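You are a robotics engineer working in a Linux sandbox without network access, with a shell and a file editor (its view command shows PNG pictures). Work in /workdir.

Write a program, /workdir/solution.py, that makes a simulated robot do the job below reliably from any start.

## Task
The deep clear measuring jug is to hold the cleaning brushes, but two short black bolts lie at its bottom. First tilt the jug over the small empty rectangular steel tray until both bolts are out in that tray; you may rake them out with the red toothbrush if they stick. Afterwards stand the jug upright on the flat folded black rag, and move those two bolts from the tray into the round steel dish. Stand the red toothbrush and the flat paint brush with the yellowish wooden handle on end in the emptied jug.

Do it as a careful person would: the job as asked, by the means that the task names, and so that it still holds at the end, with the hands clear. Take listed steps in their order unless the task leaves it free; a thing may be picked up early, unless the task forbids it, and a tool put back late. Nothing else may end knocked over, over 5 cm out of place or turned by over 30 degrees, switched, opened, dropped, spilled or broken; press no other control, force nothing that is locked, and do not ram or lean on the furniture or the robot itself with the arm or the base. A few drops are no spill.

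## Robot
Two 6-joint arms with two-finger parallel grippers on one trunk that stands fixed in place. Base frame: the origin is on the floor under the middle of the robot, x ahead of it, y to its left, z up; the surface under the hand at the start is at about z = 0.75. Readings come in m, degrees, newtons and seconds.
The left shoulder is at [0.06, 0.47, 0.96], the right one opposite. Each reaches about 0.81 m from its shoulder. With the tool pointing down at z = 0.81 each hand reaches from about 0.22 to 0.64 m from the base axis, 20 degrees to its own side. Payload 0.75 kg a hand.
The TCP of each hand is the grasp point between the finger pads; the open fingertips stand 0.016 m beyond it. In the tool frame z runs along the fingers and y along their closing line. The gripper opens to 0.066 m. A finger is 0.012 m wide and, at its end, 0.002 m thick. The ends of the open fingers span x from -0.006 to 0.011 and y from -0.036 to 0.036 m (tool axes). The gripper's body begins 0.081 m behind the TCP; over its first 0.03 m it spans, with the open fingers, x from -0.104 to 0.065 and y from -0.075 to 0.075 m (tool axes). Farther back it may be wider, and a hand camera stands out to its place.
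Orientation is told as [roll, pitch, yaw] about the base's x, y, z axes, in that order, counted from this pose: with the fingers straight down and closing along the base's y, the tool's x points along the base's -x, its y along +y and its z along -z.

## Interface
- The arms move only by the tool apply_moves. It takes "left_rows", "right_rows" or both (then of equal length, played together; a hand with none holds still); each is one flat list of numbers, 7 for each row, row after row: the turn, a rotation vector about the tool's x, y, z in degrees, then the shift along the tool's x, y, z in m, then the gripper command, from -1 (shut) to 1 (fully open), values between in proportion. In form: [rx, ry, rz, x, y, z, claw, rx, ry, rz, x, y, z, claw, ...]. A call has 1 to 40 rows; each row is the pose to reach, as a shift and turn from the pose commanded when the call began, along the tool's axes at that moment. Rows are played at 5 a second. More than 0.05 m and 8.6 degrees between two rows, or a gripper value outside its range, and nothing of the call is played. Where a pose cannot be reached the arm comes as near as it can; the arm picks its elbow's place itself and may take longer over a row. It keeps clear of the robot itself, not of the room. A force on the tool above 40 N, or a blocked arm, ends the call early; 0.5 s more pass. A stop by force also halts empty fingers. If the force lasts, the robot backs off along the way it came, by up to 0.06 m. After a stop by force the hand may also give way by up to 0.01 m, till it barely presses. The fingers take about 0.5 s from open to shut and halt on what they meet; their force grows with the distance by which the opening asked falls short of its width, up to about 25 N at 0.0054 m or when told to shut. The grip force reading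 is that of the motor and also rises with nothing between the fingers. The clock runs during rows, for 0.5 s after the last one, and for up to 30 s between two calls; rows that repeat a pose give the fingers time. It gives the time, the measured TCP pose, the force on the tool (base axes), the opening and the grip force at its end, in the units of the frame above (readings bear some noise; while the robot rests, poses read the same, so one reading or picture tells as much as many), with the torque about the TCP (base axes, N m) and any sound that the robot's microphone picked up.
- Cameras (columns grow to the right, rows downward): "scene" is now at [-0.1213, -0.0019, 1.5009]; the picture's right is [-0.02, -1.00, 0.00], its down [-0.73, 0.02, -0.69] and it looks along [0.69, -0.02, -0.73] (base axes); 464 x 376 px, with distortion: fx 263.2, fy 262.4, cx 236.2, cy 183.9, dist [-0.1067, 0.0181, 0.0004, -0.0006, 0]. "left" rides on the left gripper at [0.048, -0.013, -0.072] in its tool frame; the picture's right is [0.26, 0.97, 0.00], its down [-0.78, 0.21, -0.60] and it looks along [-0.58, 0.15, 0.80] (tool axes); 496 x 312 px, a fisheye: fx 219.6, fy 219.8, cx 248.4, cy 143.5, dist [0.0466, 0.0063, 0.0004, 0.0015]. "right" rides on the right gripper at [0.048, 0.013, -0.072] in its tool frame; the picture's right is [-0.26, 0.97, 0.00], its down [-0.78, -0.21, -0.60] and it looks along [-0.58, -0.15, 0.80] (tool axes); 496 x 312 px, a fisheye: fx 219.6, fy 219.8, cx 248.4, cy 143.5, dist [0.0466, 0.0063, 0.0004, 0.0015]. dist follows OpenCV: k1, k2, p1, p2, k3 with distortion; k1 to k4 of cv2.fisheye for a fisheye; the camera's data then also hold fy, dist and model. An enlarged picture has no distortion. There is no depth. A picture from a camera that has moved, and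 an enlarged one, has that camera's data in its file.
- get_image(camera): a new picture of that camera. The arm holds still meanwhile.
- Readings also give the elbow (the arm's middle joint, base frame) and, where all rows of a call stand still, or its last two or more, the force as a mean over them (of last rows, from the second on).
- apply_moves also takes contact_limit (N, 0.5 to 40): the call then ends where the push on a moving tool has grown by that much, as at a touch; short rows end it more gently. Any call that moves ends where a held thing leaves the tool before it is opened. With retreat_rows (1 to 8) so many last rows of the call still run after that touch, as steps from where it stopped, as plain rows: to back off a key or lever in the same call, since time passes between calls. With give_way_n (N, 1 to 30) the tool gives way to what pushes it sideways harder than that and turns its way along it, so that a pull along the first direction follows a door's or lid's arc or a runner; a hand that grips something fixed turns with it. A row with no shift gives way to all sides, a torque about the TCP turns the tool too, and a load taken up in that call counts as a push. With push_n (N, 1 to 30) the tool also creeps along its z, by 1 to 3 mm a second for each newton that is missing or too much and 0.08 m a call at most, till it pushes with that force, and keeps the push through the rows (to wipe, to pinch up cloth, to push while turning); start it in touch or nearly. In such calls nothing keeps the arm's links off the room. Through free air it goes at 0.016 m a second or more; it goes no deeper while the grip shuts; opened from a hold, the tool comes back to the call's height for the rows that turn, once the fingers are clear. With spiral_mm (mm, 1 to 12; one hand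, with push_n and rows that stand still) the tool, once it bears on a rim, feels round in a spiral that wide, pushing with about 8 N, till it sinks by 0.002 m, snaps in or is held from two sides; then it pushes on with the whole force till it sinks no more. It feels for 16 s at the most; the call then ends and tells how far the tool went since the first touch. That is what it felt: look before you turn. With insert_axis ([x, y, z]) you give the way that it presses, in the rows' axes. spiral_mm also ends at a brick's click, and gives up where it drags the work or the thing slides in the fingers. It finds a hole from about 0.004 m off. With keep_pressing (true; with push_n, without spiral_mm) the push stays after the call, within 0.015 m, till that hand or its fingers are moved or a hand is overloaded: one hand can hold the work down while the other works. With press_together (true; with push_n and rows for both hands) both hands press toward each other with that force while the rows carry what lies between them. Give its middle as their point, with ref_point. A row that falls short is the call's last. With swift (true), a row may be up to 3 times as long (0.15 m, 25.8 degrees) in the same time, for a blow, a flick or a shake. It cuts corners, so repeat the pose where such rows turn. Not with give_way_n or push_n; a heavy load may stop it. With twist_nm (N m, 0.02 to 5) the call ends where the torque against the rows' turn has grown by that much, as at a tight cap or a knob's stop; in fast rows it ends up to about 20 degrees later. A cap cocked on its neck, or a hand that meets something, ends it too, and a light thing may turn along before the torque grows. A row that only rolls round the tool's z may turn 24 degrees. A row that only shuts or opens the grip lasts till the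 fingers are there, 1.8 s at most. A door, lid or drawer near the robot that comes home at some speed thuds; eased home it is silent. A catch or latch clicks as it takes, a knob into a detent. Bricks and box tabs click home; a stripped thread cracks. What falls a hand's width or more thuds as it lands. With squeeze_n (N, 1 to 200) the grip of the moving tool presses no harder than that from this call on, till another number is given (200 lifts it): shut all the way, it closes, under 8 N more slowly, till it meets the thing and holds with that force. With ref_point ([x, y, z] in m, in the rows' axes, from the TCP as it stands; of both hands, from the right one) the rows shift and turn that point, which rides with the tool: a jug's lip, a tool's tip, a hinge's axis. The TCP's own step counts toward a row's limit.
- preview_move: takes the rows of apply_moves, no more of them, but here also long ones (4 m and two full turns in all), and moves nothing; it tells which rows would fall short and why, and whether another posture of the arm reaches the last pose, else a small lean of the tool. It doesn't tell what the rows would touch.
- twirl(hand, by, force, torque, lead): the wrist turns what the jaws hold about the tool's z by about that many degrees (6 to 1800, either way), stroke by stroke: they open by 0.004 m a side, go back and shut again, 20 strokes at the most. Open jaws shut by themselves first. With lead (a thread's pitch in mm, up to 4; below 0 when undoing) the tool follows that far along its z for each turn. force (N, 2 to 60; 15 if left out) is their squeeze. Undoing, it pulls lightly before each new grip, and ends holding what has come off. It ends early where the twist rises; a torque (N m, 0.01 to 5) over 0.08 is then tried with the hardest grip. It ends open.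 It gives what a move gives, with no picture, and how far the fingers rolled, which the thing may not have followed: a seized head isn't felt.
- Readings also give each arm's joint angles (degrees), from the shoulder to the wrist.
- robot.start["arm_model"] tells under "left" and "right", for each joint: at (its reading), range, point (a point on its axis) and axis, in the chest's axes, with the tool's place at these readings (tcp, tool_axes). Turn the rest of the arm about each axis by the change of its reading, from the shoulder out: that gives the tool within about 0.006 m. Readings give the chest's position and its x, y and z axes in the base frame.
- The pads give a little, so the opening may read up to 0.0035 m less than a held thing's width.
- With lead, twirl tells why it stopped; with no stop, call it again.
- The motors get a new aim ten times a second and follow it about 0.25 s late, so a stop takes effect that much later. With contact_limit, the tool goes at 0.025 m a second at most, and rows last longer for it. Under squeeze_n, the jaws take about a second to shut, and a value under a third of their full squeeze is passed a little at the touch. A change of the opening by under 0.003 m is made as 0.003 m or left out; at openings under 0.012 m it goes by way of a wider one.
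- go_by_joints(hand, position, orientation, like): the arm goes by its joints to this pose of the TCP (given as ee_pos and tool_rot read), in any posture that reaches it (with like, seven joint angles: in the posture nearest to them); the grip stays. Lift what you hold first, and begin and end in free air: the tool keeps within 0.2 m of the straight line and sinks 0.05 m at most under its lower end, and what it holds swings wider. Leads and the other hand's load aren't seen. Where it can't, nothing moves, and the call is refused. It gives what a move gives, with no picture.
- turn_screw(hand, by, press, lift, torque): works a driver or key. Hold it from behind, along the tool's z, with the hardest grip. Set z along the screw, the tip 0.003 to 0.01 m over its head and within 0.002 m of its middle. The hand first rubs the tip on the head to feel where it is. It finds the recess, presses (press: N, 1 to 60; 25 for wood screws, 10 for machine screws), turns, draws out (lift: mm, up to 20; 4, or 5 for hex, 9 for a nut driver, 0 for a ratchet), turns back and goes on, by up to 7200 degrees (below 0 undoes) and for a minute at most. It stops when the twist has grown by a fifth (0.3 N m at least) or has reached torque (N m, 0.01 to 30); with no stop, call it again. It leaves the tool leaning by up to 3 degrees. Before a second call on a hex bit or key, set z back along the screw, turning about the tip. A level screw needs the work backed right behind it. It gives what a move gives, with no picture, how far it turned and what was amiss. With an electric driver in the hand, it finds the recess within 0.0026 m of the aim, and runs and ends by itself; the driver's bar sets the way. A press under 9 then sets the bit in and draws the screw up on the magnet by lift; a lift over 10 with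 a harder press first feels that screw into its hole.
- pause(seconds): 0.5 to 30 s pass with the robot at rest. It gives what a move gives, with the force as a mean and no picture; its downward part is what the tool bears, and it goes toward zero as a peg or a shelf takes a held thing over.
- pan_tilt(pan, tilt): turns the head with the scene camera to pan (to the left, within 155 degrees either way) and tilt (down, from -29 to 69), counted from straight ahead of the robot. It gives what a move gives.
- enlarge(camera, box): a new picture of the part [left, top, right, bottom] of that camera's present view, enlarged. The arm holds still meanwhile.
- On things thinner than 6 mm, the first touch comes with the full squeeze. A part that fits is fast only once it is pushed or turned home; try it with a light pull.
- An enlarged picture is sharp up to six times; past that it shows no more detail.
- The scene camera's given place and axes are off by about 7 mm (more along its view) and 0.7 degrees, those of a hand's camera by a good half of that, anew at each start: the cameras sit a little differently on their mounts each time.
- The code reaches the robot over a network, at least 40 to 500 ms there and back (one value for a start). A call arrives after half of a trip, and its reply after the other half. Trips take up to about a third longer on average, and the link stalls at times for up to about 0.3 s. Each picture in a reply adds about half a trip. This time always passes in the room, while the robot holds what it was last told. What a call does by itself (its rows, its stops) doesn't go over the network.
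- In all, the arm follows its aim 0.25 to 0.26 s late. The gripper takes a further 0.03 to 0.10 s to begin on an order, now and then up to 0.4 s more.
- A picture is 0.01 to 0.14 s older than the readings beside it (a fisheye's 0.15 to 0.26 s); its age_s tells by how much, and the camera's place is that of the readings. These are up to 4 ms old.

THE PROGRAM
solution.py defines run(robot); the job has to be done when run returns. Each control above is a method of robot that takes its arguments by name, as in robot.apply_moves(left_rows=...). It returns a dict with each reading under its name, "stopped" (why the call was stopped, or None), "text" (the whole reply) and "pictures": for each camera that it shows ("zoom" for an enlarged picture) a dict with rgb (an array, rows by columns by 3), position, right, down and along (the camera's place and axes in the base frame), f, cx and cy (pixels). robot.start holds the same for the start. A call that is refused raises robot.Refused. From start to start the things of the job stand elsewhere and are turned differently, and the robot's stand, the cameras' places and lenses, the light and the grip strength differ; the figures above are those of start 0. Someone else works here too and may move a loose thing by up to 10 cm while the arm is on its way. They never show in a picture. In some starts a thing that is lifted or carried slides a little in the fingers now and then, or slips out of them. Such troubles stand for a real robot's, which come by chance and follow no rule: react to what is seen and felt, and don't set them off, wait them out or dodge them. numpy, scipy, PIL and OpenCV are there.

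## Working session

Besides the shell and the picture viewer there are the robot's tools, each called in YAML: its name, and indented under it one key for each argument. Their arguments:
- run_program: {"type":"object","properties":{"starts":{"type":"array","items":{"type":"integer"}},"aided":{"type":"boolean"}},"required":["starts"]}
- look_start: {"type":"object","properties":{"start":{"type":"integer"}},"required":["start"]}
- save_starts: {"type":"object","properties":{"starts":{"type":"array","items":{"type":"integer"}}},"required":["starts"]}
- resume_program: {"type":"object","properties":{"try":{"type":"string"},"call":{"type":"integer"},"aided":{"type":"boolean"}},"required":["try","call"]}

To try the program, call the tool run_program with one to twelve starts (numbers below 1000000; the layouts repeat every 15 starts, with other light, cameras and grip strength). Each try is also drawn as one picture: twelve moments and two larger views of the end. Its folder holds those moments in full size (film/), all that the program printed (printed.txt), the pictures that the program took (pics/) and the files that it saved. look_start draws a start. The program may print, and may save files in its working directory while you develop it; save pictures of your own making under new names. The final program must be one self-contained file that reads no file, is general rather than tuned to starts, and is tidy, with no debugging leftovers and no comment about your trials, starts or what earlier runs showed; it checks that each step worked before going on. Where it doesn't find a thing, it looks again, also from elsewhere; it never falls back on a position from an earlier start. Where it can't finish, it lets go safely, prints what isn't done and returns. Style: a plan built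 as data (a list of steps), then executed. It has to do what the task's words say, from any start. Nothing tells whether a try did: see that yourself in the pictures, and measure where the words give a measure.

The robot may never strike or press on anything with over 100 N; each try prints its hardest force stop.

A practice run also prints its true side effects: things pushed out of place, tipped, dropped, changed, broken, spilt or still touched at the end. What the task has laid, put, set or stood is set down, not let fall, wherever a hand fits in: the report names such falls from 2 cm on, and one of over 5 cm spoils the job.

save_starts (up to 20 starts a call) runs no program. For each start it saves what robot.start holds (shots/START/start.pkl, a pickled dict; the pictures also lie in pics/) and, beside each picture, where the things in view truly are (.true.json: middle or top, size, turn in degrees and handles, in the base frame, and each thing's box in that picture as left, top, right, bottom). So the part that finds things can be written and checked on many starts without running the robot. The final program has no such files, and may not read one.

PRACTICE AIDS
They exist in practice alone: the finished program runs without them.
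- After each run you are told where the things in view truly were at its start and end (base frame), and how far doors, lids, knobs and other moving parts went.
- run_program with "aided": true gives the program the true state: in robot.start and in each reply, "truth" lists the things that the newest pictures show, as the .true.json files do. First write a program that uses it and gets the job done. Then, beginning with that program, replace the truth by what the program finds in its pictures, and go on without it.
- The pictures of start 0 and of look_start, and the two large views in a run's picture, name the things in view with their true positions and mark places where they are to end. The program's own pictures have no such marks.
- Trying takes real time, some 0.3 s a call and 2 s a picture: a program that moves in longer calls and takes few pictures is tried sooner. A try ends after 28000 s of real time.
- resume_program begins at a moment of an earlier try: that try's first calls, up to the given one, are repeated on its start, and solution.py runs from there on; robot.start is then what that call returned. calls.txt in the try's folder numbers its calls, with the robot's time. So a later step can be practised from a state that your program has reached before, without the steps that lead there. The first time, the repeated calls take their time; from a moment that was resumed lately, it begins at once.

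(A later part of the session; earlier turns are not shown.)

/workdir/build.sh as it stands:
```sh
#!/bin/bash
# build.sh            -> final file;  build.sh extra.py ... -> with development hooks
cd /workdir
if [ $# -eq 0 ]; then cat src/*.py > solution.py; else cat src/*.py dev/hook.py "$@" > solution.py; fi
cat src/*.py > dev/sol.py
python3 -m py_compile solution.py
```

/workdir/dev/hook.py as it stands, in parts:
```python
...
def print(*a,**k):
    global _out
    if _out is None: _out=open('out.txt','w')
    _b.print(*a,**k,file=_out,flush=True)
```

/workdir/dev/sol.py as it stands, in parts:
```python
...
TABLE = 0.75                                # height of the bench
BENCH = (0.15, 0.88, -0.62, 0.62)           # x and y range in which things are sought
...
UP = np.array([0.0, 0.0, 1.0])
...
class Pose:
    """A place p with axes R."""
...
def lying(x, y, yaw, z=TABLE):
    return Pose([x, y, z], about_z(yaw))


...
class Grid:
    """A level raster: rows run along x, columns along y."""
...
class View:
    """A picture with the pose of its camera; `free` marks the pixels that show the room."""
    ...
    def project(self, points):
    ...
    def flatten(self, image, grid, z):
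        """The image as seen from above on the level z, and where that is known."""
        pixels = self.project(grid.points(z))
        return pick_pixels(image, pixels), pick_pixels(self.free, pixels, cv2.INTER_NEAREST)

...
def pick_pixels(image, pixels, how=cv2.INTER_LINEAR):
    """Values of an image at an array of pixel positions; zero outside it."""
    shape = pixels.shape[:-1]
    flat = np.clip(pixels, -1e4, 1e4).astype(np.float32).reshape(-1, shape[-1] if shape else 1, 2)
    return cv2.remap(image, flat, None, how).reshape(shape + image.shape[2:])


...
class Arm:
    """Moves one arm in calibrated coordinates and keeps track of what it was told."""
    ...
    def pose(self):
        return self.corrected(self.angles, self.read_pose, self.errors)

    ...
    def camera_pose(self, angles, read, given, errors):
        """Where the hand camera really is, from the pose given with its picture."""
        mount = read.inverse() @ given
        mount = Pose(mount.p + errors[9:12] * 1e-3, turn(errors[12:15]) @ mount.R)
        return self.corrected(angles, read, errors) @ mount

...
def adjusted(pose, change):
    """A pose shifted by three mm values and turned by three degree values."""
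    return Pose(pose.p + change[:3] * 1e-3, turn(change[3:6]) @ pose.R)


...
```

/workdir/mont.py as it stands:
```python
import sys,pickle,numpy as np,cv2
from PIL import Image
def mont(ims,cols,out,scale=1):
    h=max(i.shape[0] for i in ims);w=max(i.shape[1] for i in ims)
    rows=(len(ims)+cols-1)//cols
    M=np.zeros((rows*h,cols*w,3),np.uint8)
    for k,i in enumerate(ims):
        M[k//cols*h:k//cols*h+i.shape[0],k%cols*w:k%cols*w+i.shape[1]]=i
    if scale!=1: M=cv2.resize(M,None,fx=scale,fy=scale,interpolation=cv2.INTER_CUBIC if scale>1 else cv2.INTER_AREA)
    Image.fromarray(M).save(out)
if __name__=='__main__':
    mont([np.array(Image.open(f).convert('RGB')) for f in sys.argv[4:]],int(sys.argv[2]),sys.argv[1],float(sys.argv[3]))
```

View /workdir/v/a.png

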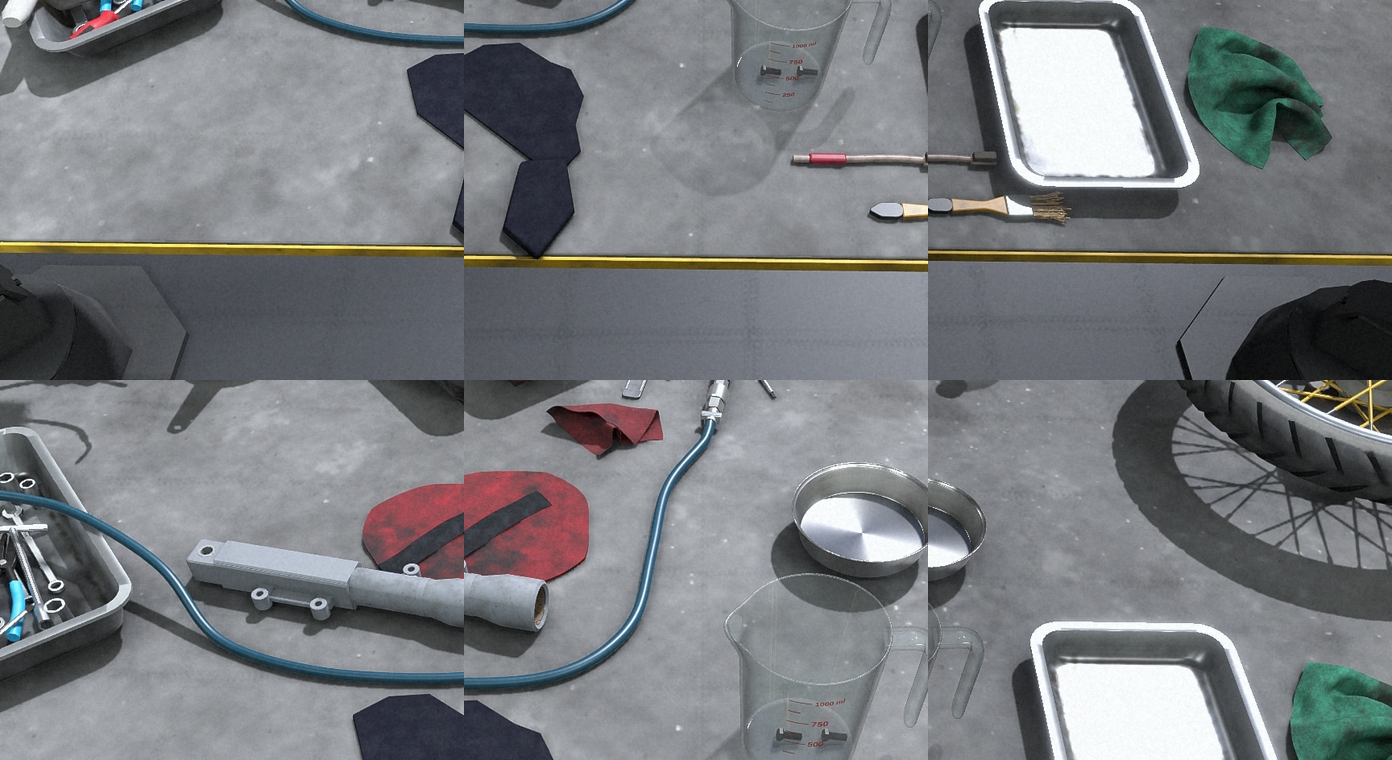

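```bash
cd /workdir && cat >> src/20_views.py <<'E'
def mosaic(views, step=0.001):
    """Joins views from one place into one that looks straight down on the bench."""
    grid, eye = Grid((BENCH[0], BENCH[1] + 0.1, *BENCH[2:]), step), views[0].pose.p
    total, weight = 0.0, 1e-6
    for view in views:
        inside = view.flatten(cv2.distanceTransform(view.free, cv2.DIST_L2, 3), grid, TABLE)[0][..., None]
        total, weight = total + inside * view.flatten(view.rgb, grid, TABLE)[0], weight + inside
    joined = View(dict(rgb=(total / weight).astype(np.uint8), position=eye, right=[0, 1, 0], down=[1, 0, 0],
                       along=-UP, f=(eye[2] - TABLE) / step, cx=(eye[1] - grid.ys[0]) / step,
                       cy=(eye[0] - grid.xs[0]) / step))
    joined.free &= weight[..., 0] > 1
    return joined


E
./build.sh && cat > dev/data.py <<'E'
import sys,pickle,glob; sys.path.insert(0,'/workdir'); sys.path.insert(0,'/workdir/dev')
from sol import *
from mont import mont
np.set_printoptions(suppress=True,linewidth=200,precision=3)
SURV=['runs/007_start0']+[f'runs/008_start{s}' for s in (2,3,5,6,7,8,10,11,13)]
def log(run): return pickle.load(open(f'/workdir/{run}/log.pkl','rb'))
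def survey(run):
    L=log(run); given=View(L[0]['pic']).pose
    head=next((e['head'] for e in L if np.any(e['head'])),np.zeros(6))
    eye=adjusted(given,head)
    return [View(e['pic'],eye) for e in L[1:7]], L[0]['truth']
def view_of(e): return View(e['pic'],Pose(*e['eye']))
def up(im): return np.ascontiguousarray(im[::-1,::-1])
E
python3 - <<'E'
import sys; sys.path.insert(0,'/workdir/dev')
from data import *
ims=[]
for r in SURV[:9]:
    vs,T=survey(r); m=mosaic(vs); ims.append(up(m.rgb[40:760,60:1150]))
mont(ims,3,'/workdir/v/a.png',0.55)
E
```

```text
(no output)
```

View /workdir/v/a.png

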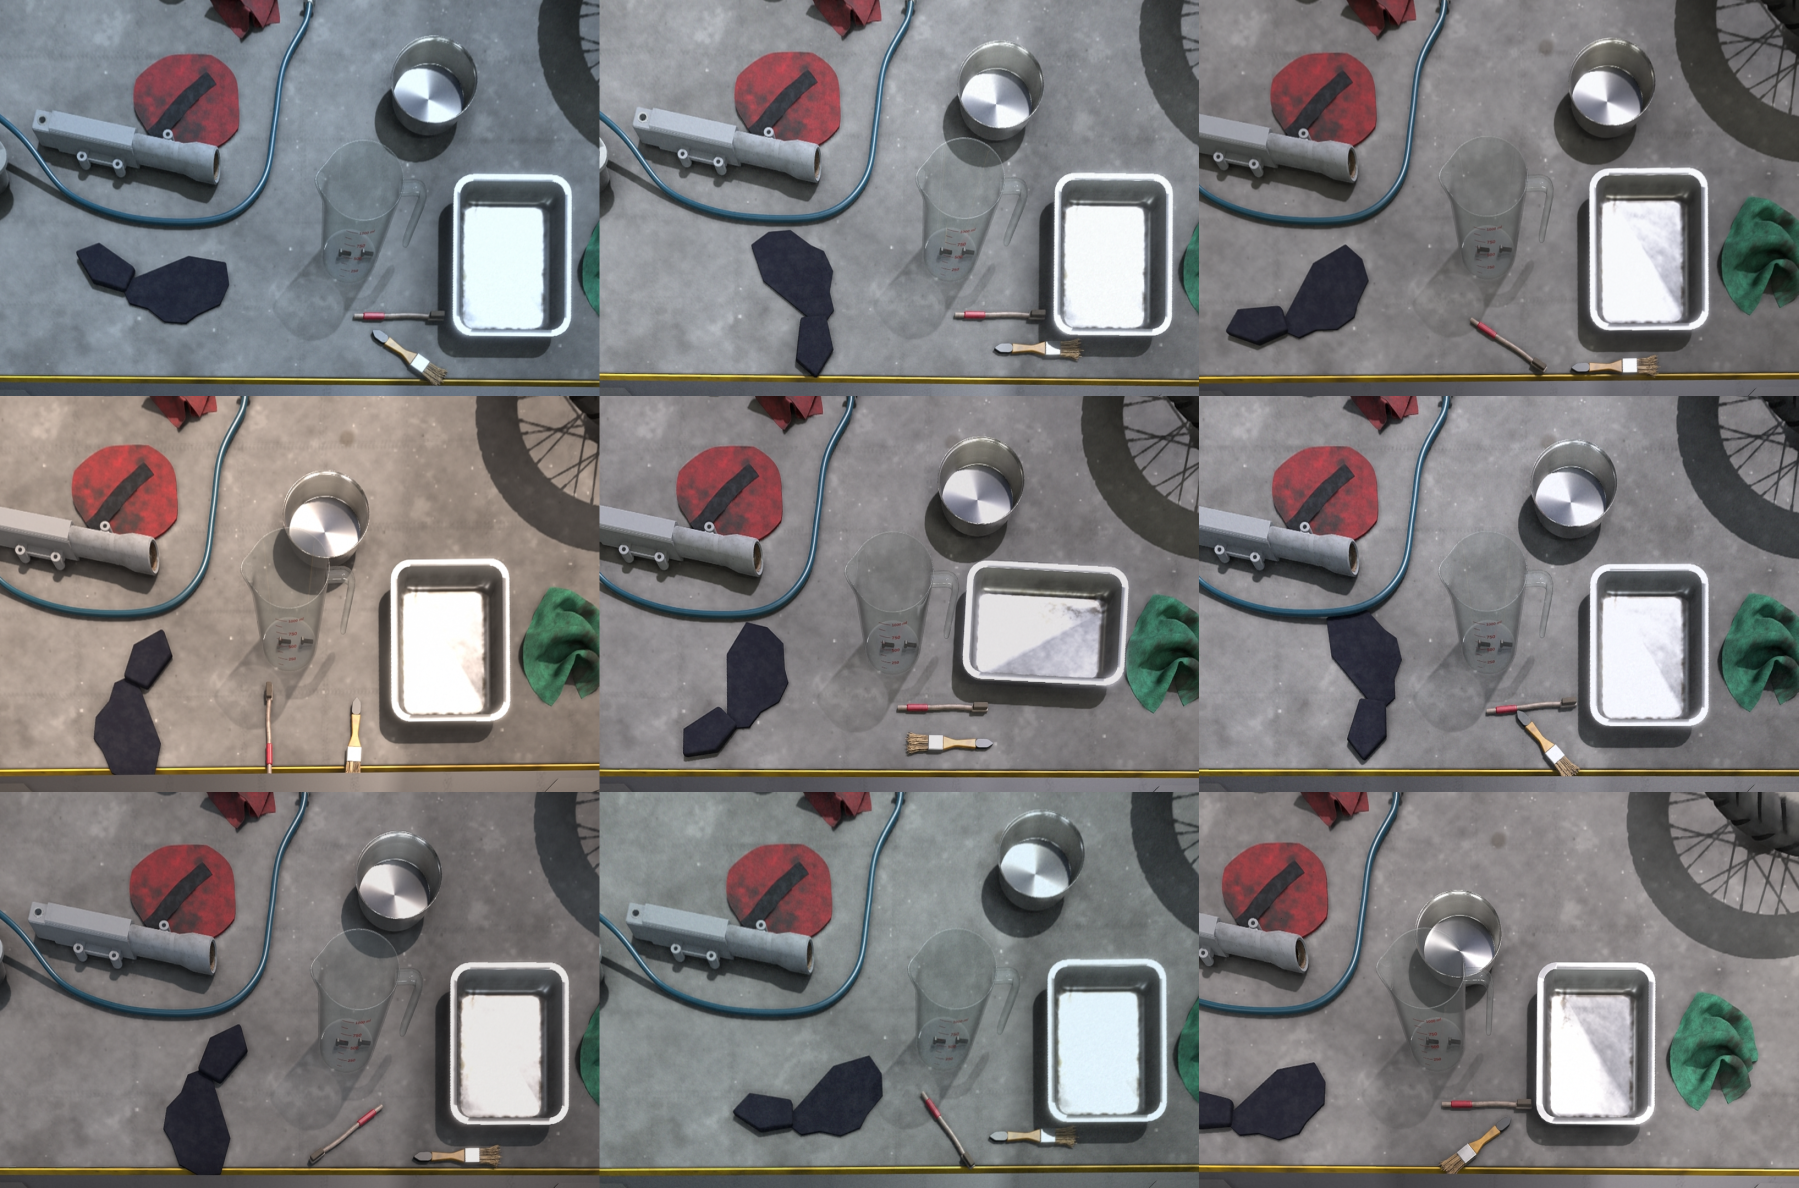

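```bash
cd /workdir && cat >> dev/data.py <<'E'
def rect(view,pose,ra,rb,res,grid=0.01,gain=1,A=(1,0,0),B=(0,1,0),lab=2):
    a=np.arange(ra[0],ra[1],res); b=np.arange(rb[1],rb[0],-res)
    P=pose(a[None,:,None]*np.array(A)+b[:,None,None]*np.array(B))
    im=pick_pixels(view.rgb,view.project(P),cv2.INTER_CUBIC)
    if gain!=1:
        m=np.median(im[im.sum(2)>0]); im=np.clip((im.astype(float)-m)*gain+128,0,255).astype(np.uint8)
    im=np.ascontiguousarray(im)
    if grid:
        for x in np.arange(np.ceil(ra[0]/grid),ra[1]/grid):
            px=int(round((x*grid-ra[0])/res))
            if x%lab==0: cv2.putText(im,str(int(round(x*grid*1000))),(px-8,10),0,0.35,(255,255,0))
            for y in np.arange(np.ceil(rb[0]/grid),rb[1]/grid):
                py=int(round((rb[1]-y*grid)/res)); cv2.circle(im,(px,py),1,(0,255,0) if x and y else (255,0,0),-1)
                if y%lab==0: cv2.putText(im,str(int(round(y*grid*1000))),(0,py+4),0,0.35,(255,255,0))
    return im
def true(T,name):
    return [t for t in T if t['name']==name]
E
python3 - <<'E'
import sys; sys.path.insert(0,'/workdir/dev')
from data import *
ims=[]
for r in (SURV[0],SURV[4]):
    vs,T=survey(r); m=mosaic(vs,0.0007)
    t=true(T,'folded dark rag')[0]; ims.append(rect(m,lying(*t['centre'][:2],t['yaw'],0.755),(-.16,.16),(-.11,.11),0.0004))
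    t=true(T,'small steel tray')[0]; ims.append(rect(m,lying(*t['centre'][:2],t['yaw']+90,0.783),(-.16,.16),(-.11,.11),0.0004))
mont(ims,2,'/workdir/v/a.png')
ims=[]
for r in (SURV[0],SURV[2],SURV[3],SURV[4],SURV[6]):
    vs,T=survey(r); m=mosaic(vs,0.0007)
    for n in ('old toothbrush','parts brush'):
        t=true(T,n)[0]; ims.append(rect(m,lying(*t['centre'][:2],t['yaw'],0.757),(-.1,.1),(-.025,.025),0.00025))
mont(ims,2,'/workdir/v/b.png')
E
```

```text
(no output)
```

View /workdir/v/a.png

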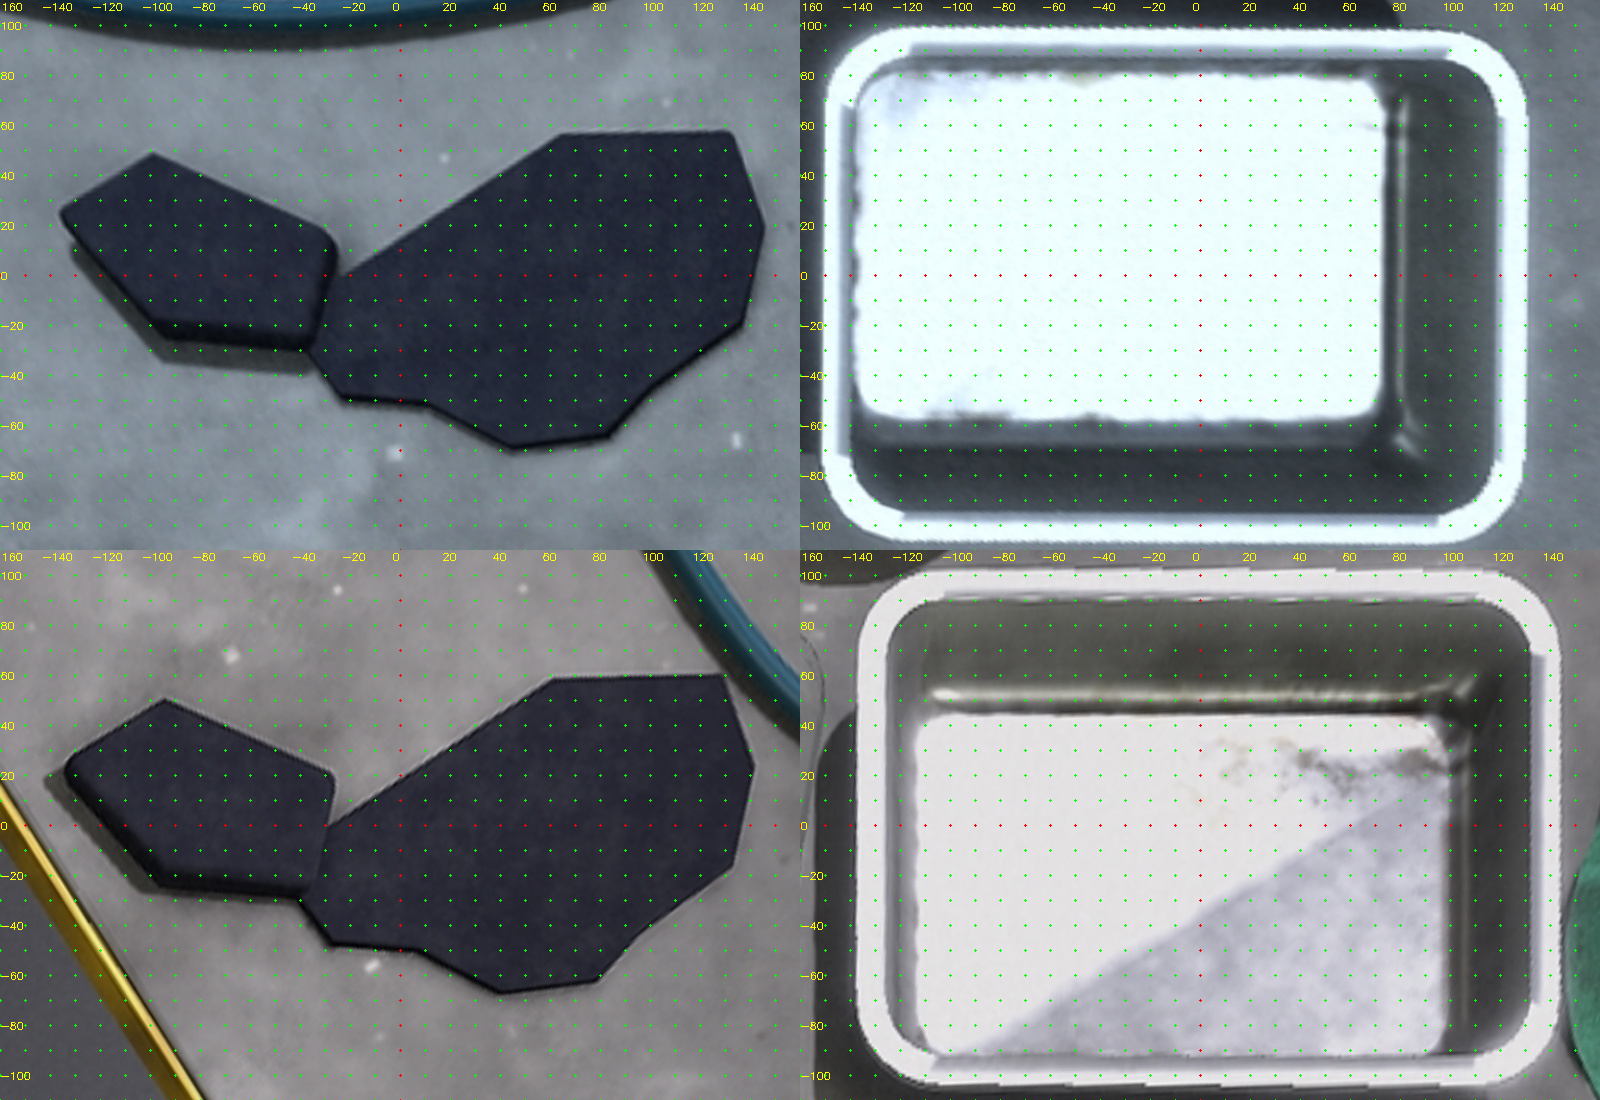

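View /workdir/v/b.png

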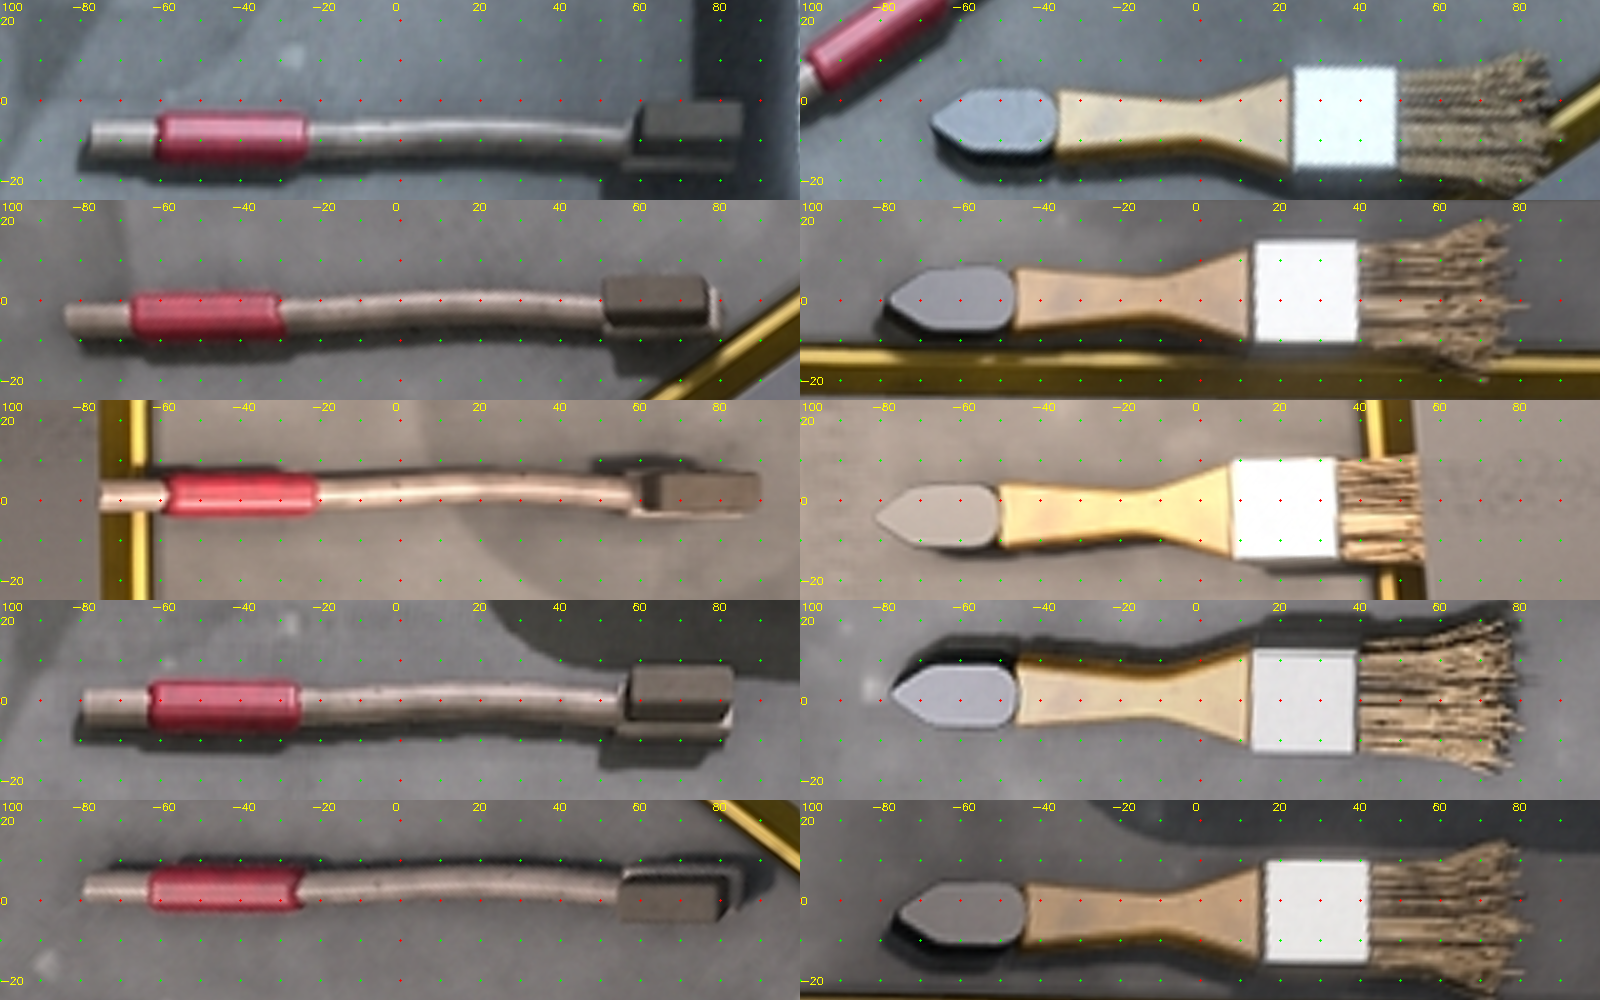

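```bash
cd /workdir && python3 mont.py v/a.png 3 1.2 runs/008_start5/pics/0{07,22,26,43,47}_*.png runs/008_start5/pics/000_right.png
```

```text
(no output)
```

View /workdir/v/a.png

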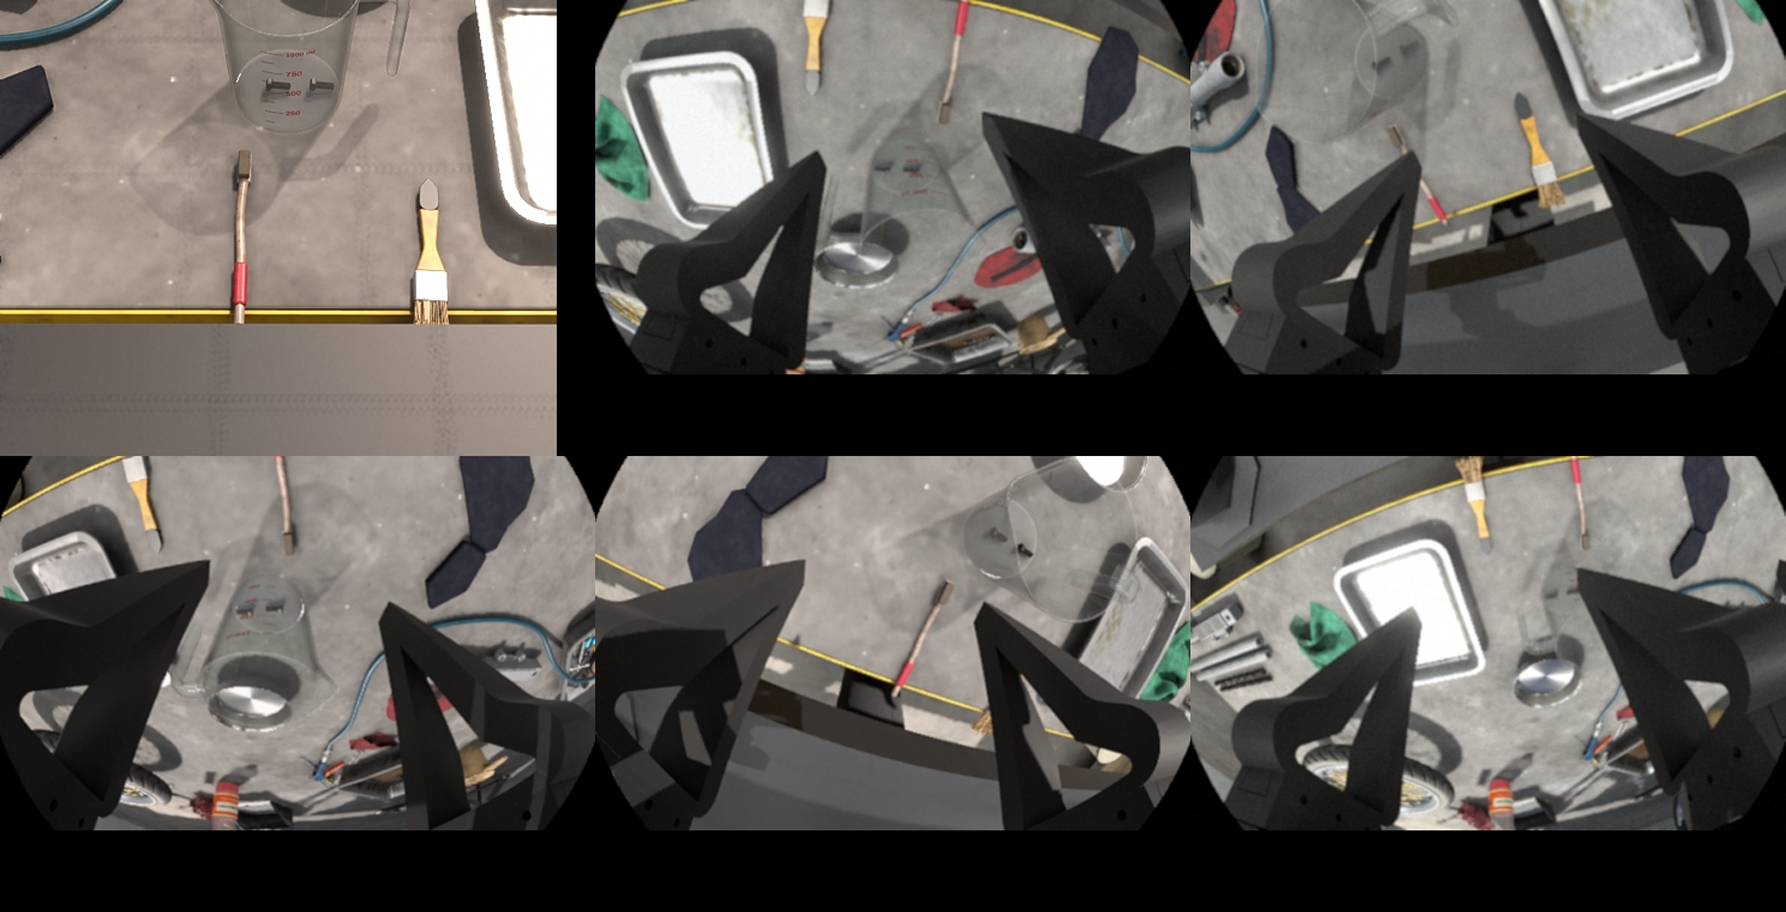

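```bash
cd /workdir && python3 - <<'E'
import sys; sys.path.insert(0,'/workdir/dev')
from data import *
ims=[]
for run in ('runs/008_start5','runs/008_start2'):
    L=log(run); err=L[-1]['errors']
    vs,T=survey(run); m=mosaic(vs); eye=m.pose.p
    col=m.rgb[:120,560:600].mean(1).astype(int); 
    yel=col[:,0]-col[:,2]; idx=np.where(yel>30)[0]; print('yellow',0.15+idx.min()*1e-3,0.15+idx.max()*1e-3,eye)
    x0=0.15+idx.min()*1e-3
    class R: reading=dict(L[0]['read'])
    for e in (L[10],L[15]):
        R.reading=dict(e['read']); arm=Arm(R,e['cam'])
        P=arm.camera_pose(arm.angles,arm.read_pose,View(e['pic']).pose,err[e['cam']])
        v=View(e['pic'],P); im=cv2.resize(v.rgb,None,fx=2,fy=2,interpolation=cv2.INTER_CUBIC)
        for z,c in ((0.80,(255,0,0)),(0.83,(0,255,0)),(0.86,(0,255,255)),(0.89,(255,0,255))):
            x=x0+(eye[0]-x0)*(z-0.75)/(eye[2]-0.75); print(z,round(x,3),end='; ')
            for u in v.project([[x,y,z] for y in np.arange(-0.4,0.4,0.02)]): cv2.circle(im,tuple((u*2+0.5).astype(int)),2,c,-1)
        print()
        ims.append(im)
mont(ims,2,'/workdir/v/a.png',0.8)
E
```

```text
yellow 0.22399999999999998 0.237 [-0.127  0.003  1.492]
0.8 0.2; 0.83 0.186; 0.86 0.172; 0.89 0.158; 
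0.8 0.2; 0.83 0.186; 0.86 0.172; 0.89 0.158; 
yellow 0.213 0.22399999999999998 [-0.133 -0.001  1.49 ]
0.8 0.19; 0.83 0.176; 0.86 0.162; 0.89 0.147; 
0.8 0.19; 0.83 0.176; 0.86 0.162; 0.89 0.147; 
```

View /workdir/v/a.png

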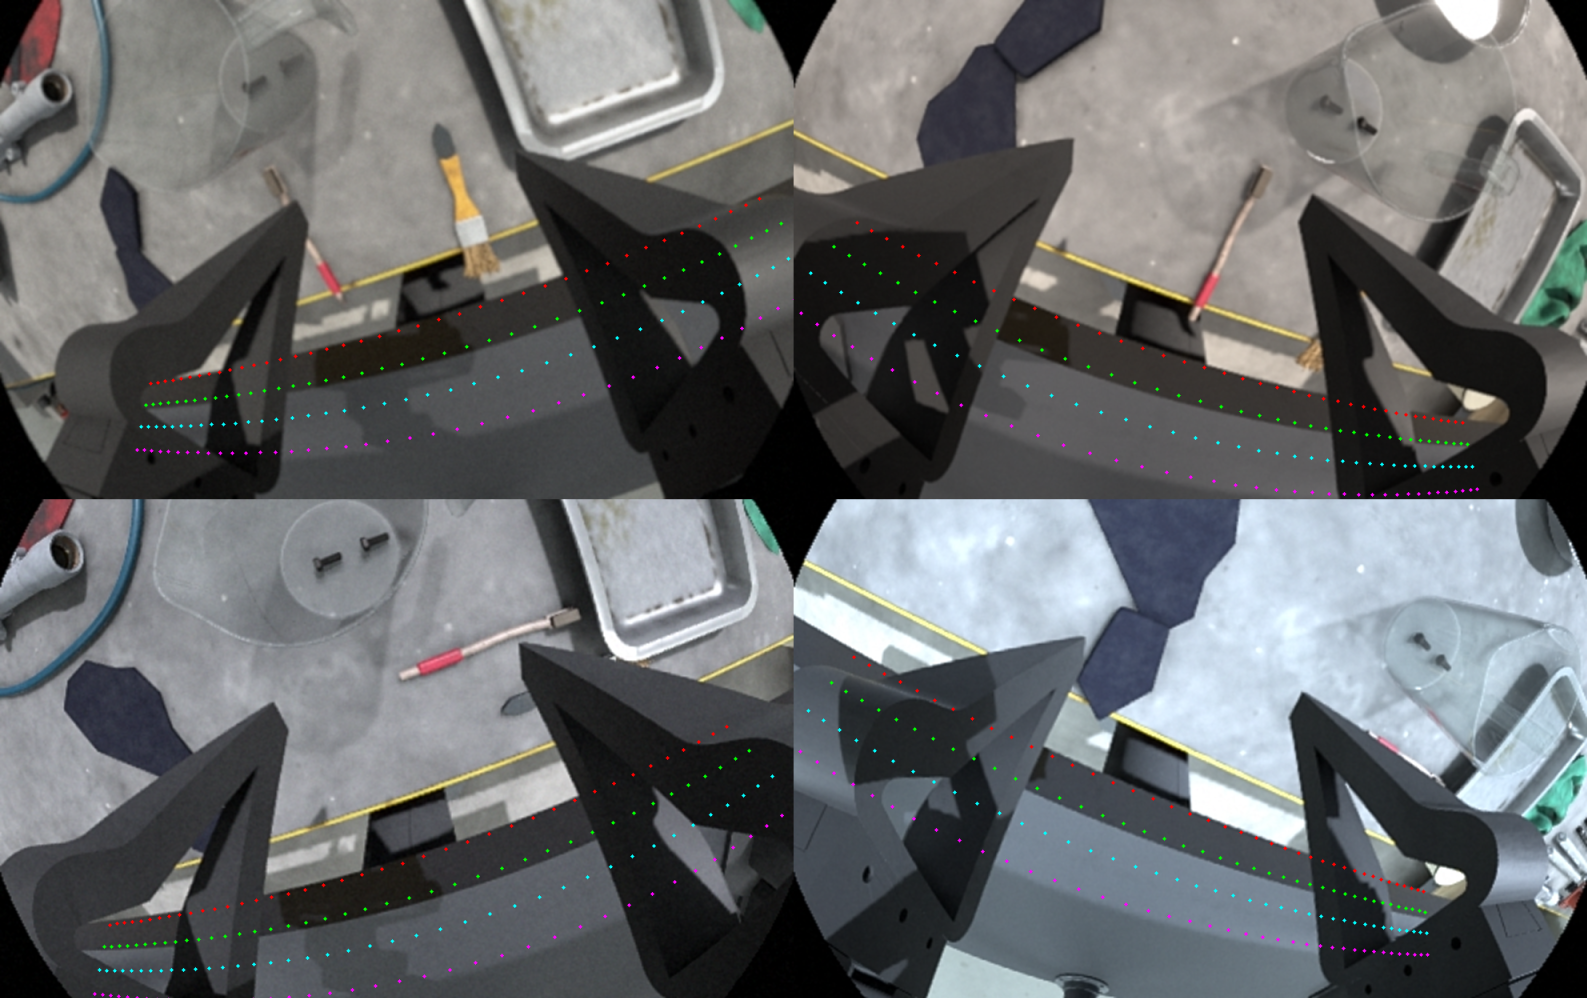

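```bash
cd /workdir && python3 - <<'E'
import sys; sys.path.insert(0,'/workdir/dev')
from data import *
ims=[]
for r in (SURV[1],SURV[4]):
    vs,T=survey(r); m=mosaic(vs,0.0005)
    t=true(T,'measuring jug')[0]; c=np.array(t['centre'])+[0,0.015,0]
    ims.append(rect(m,lying(*c[:2],-90,0.8945),(-.08,.12),(-.075,.075),0.00033,gain=3))
    ims.append(rect(m,lying(*c[:2],-90,0.75),(-.1,.1),(-.07,.08),0.00033,gain=3))
    t=true(T,'steel parts dish')[0]; ims.append(rect(m,lying(*t['centre'][:2],-90,0.791),(-.1,.1),(-.11,.085),0.00036))
mont(ims,3,'/workdir/v/a.png')
E
```

```text
(no output)
```

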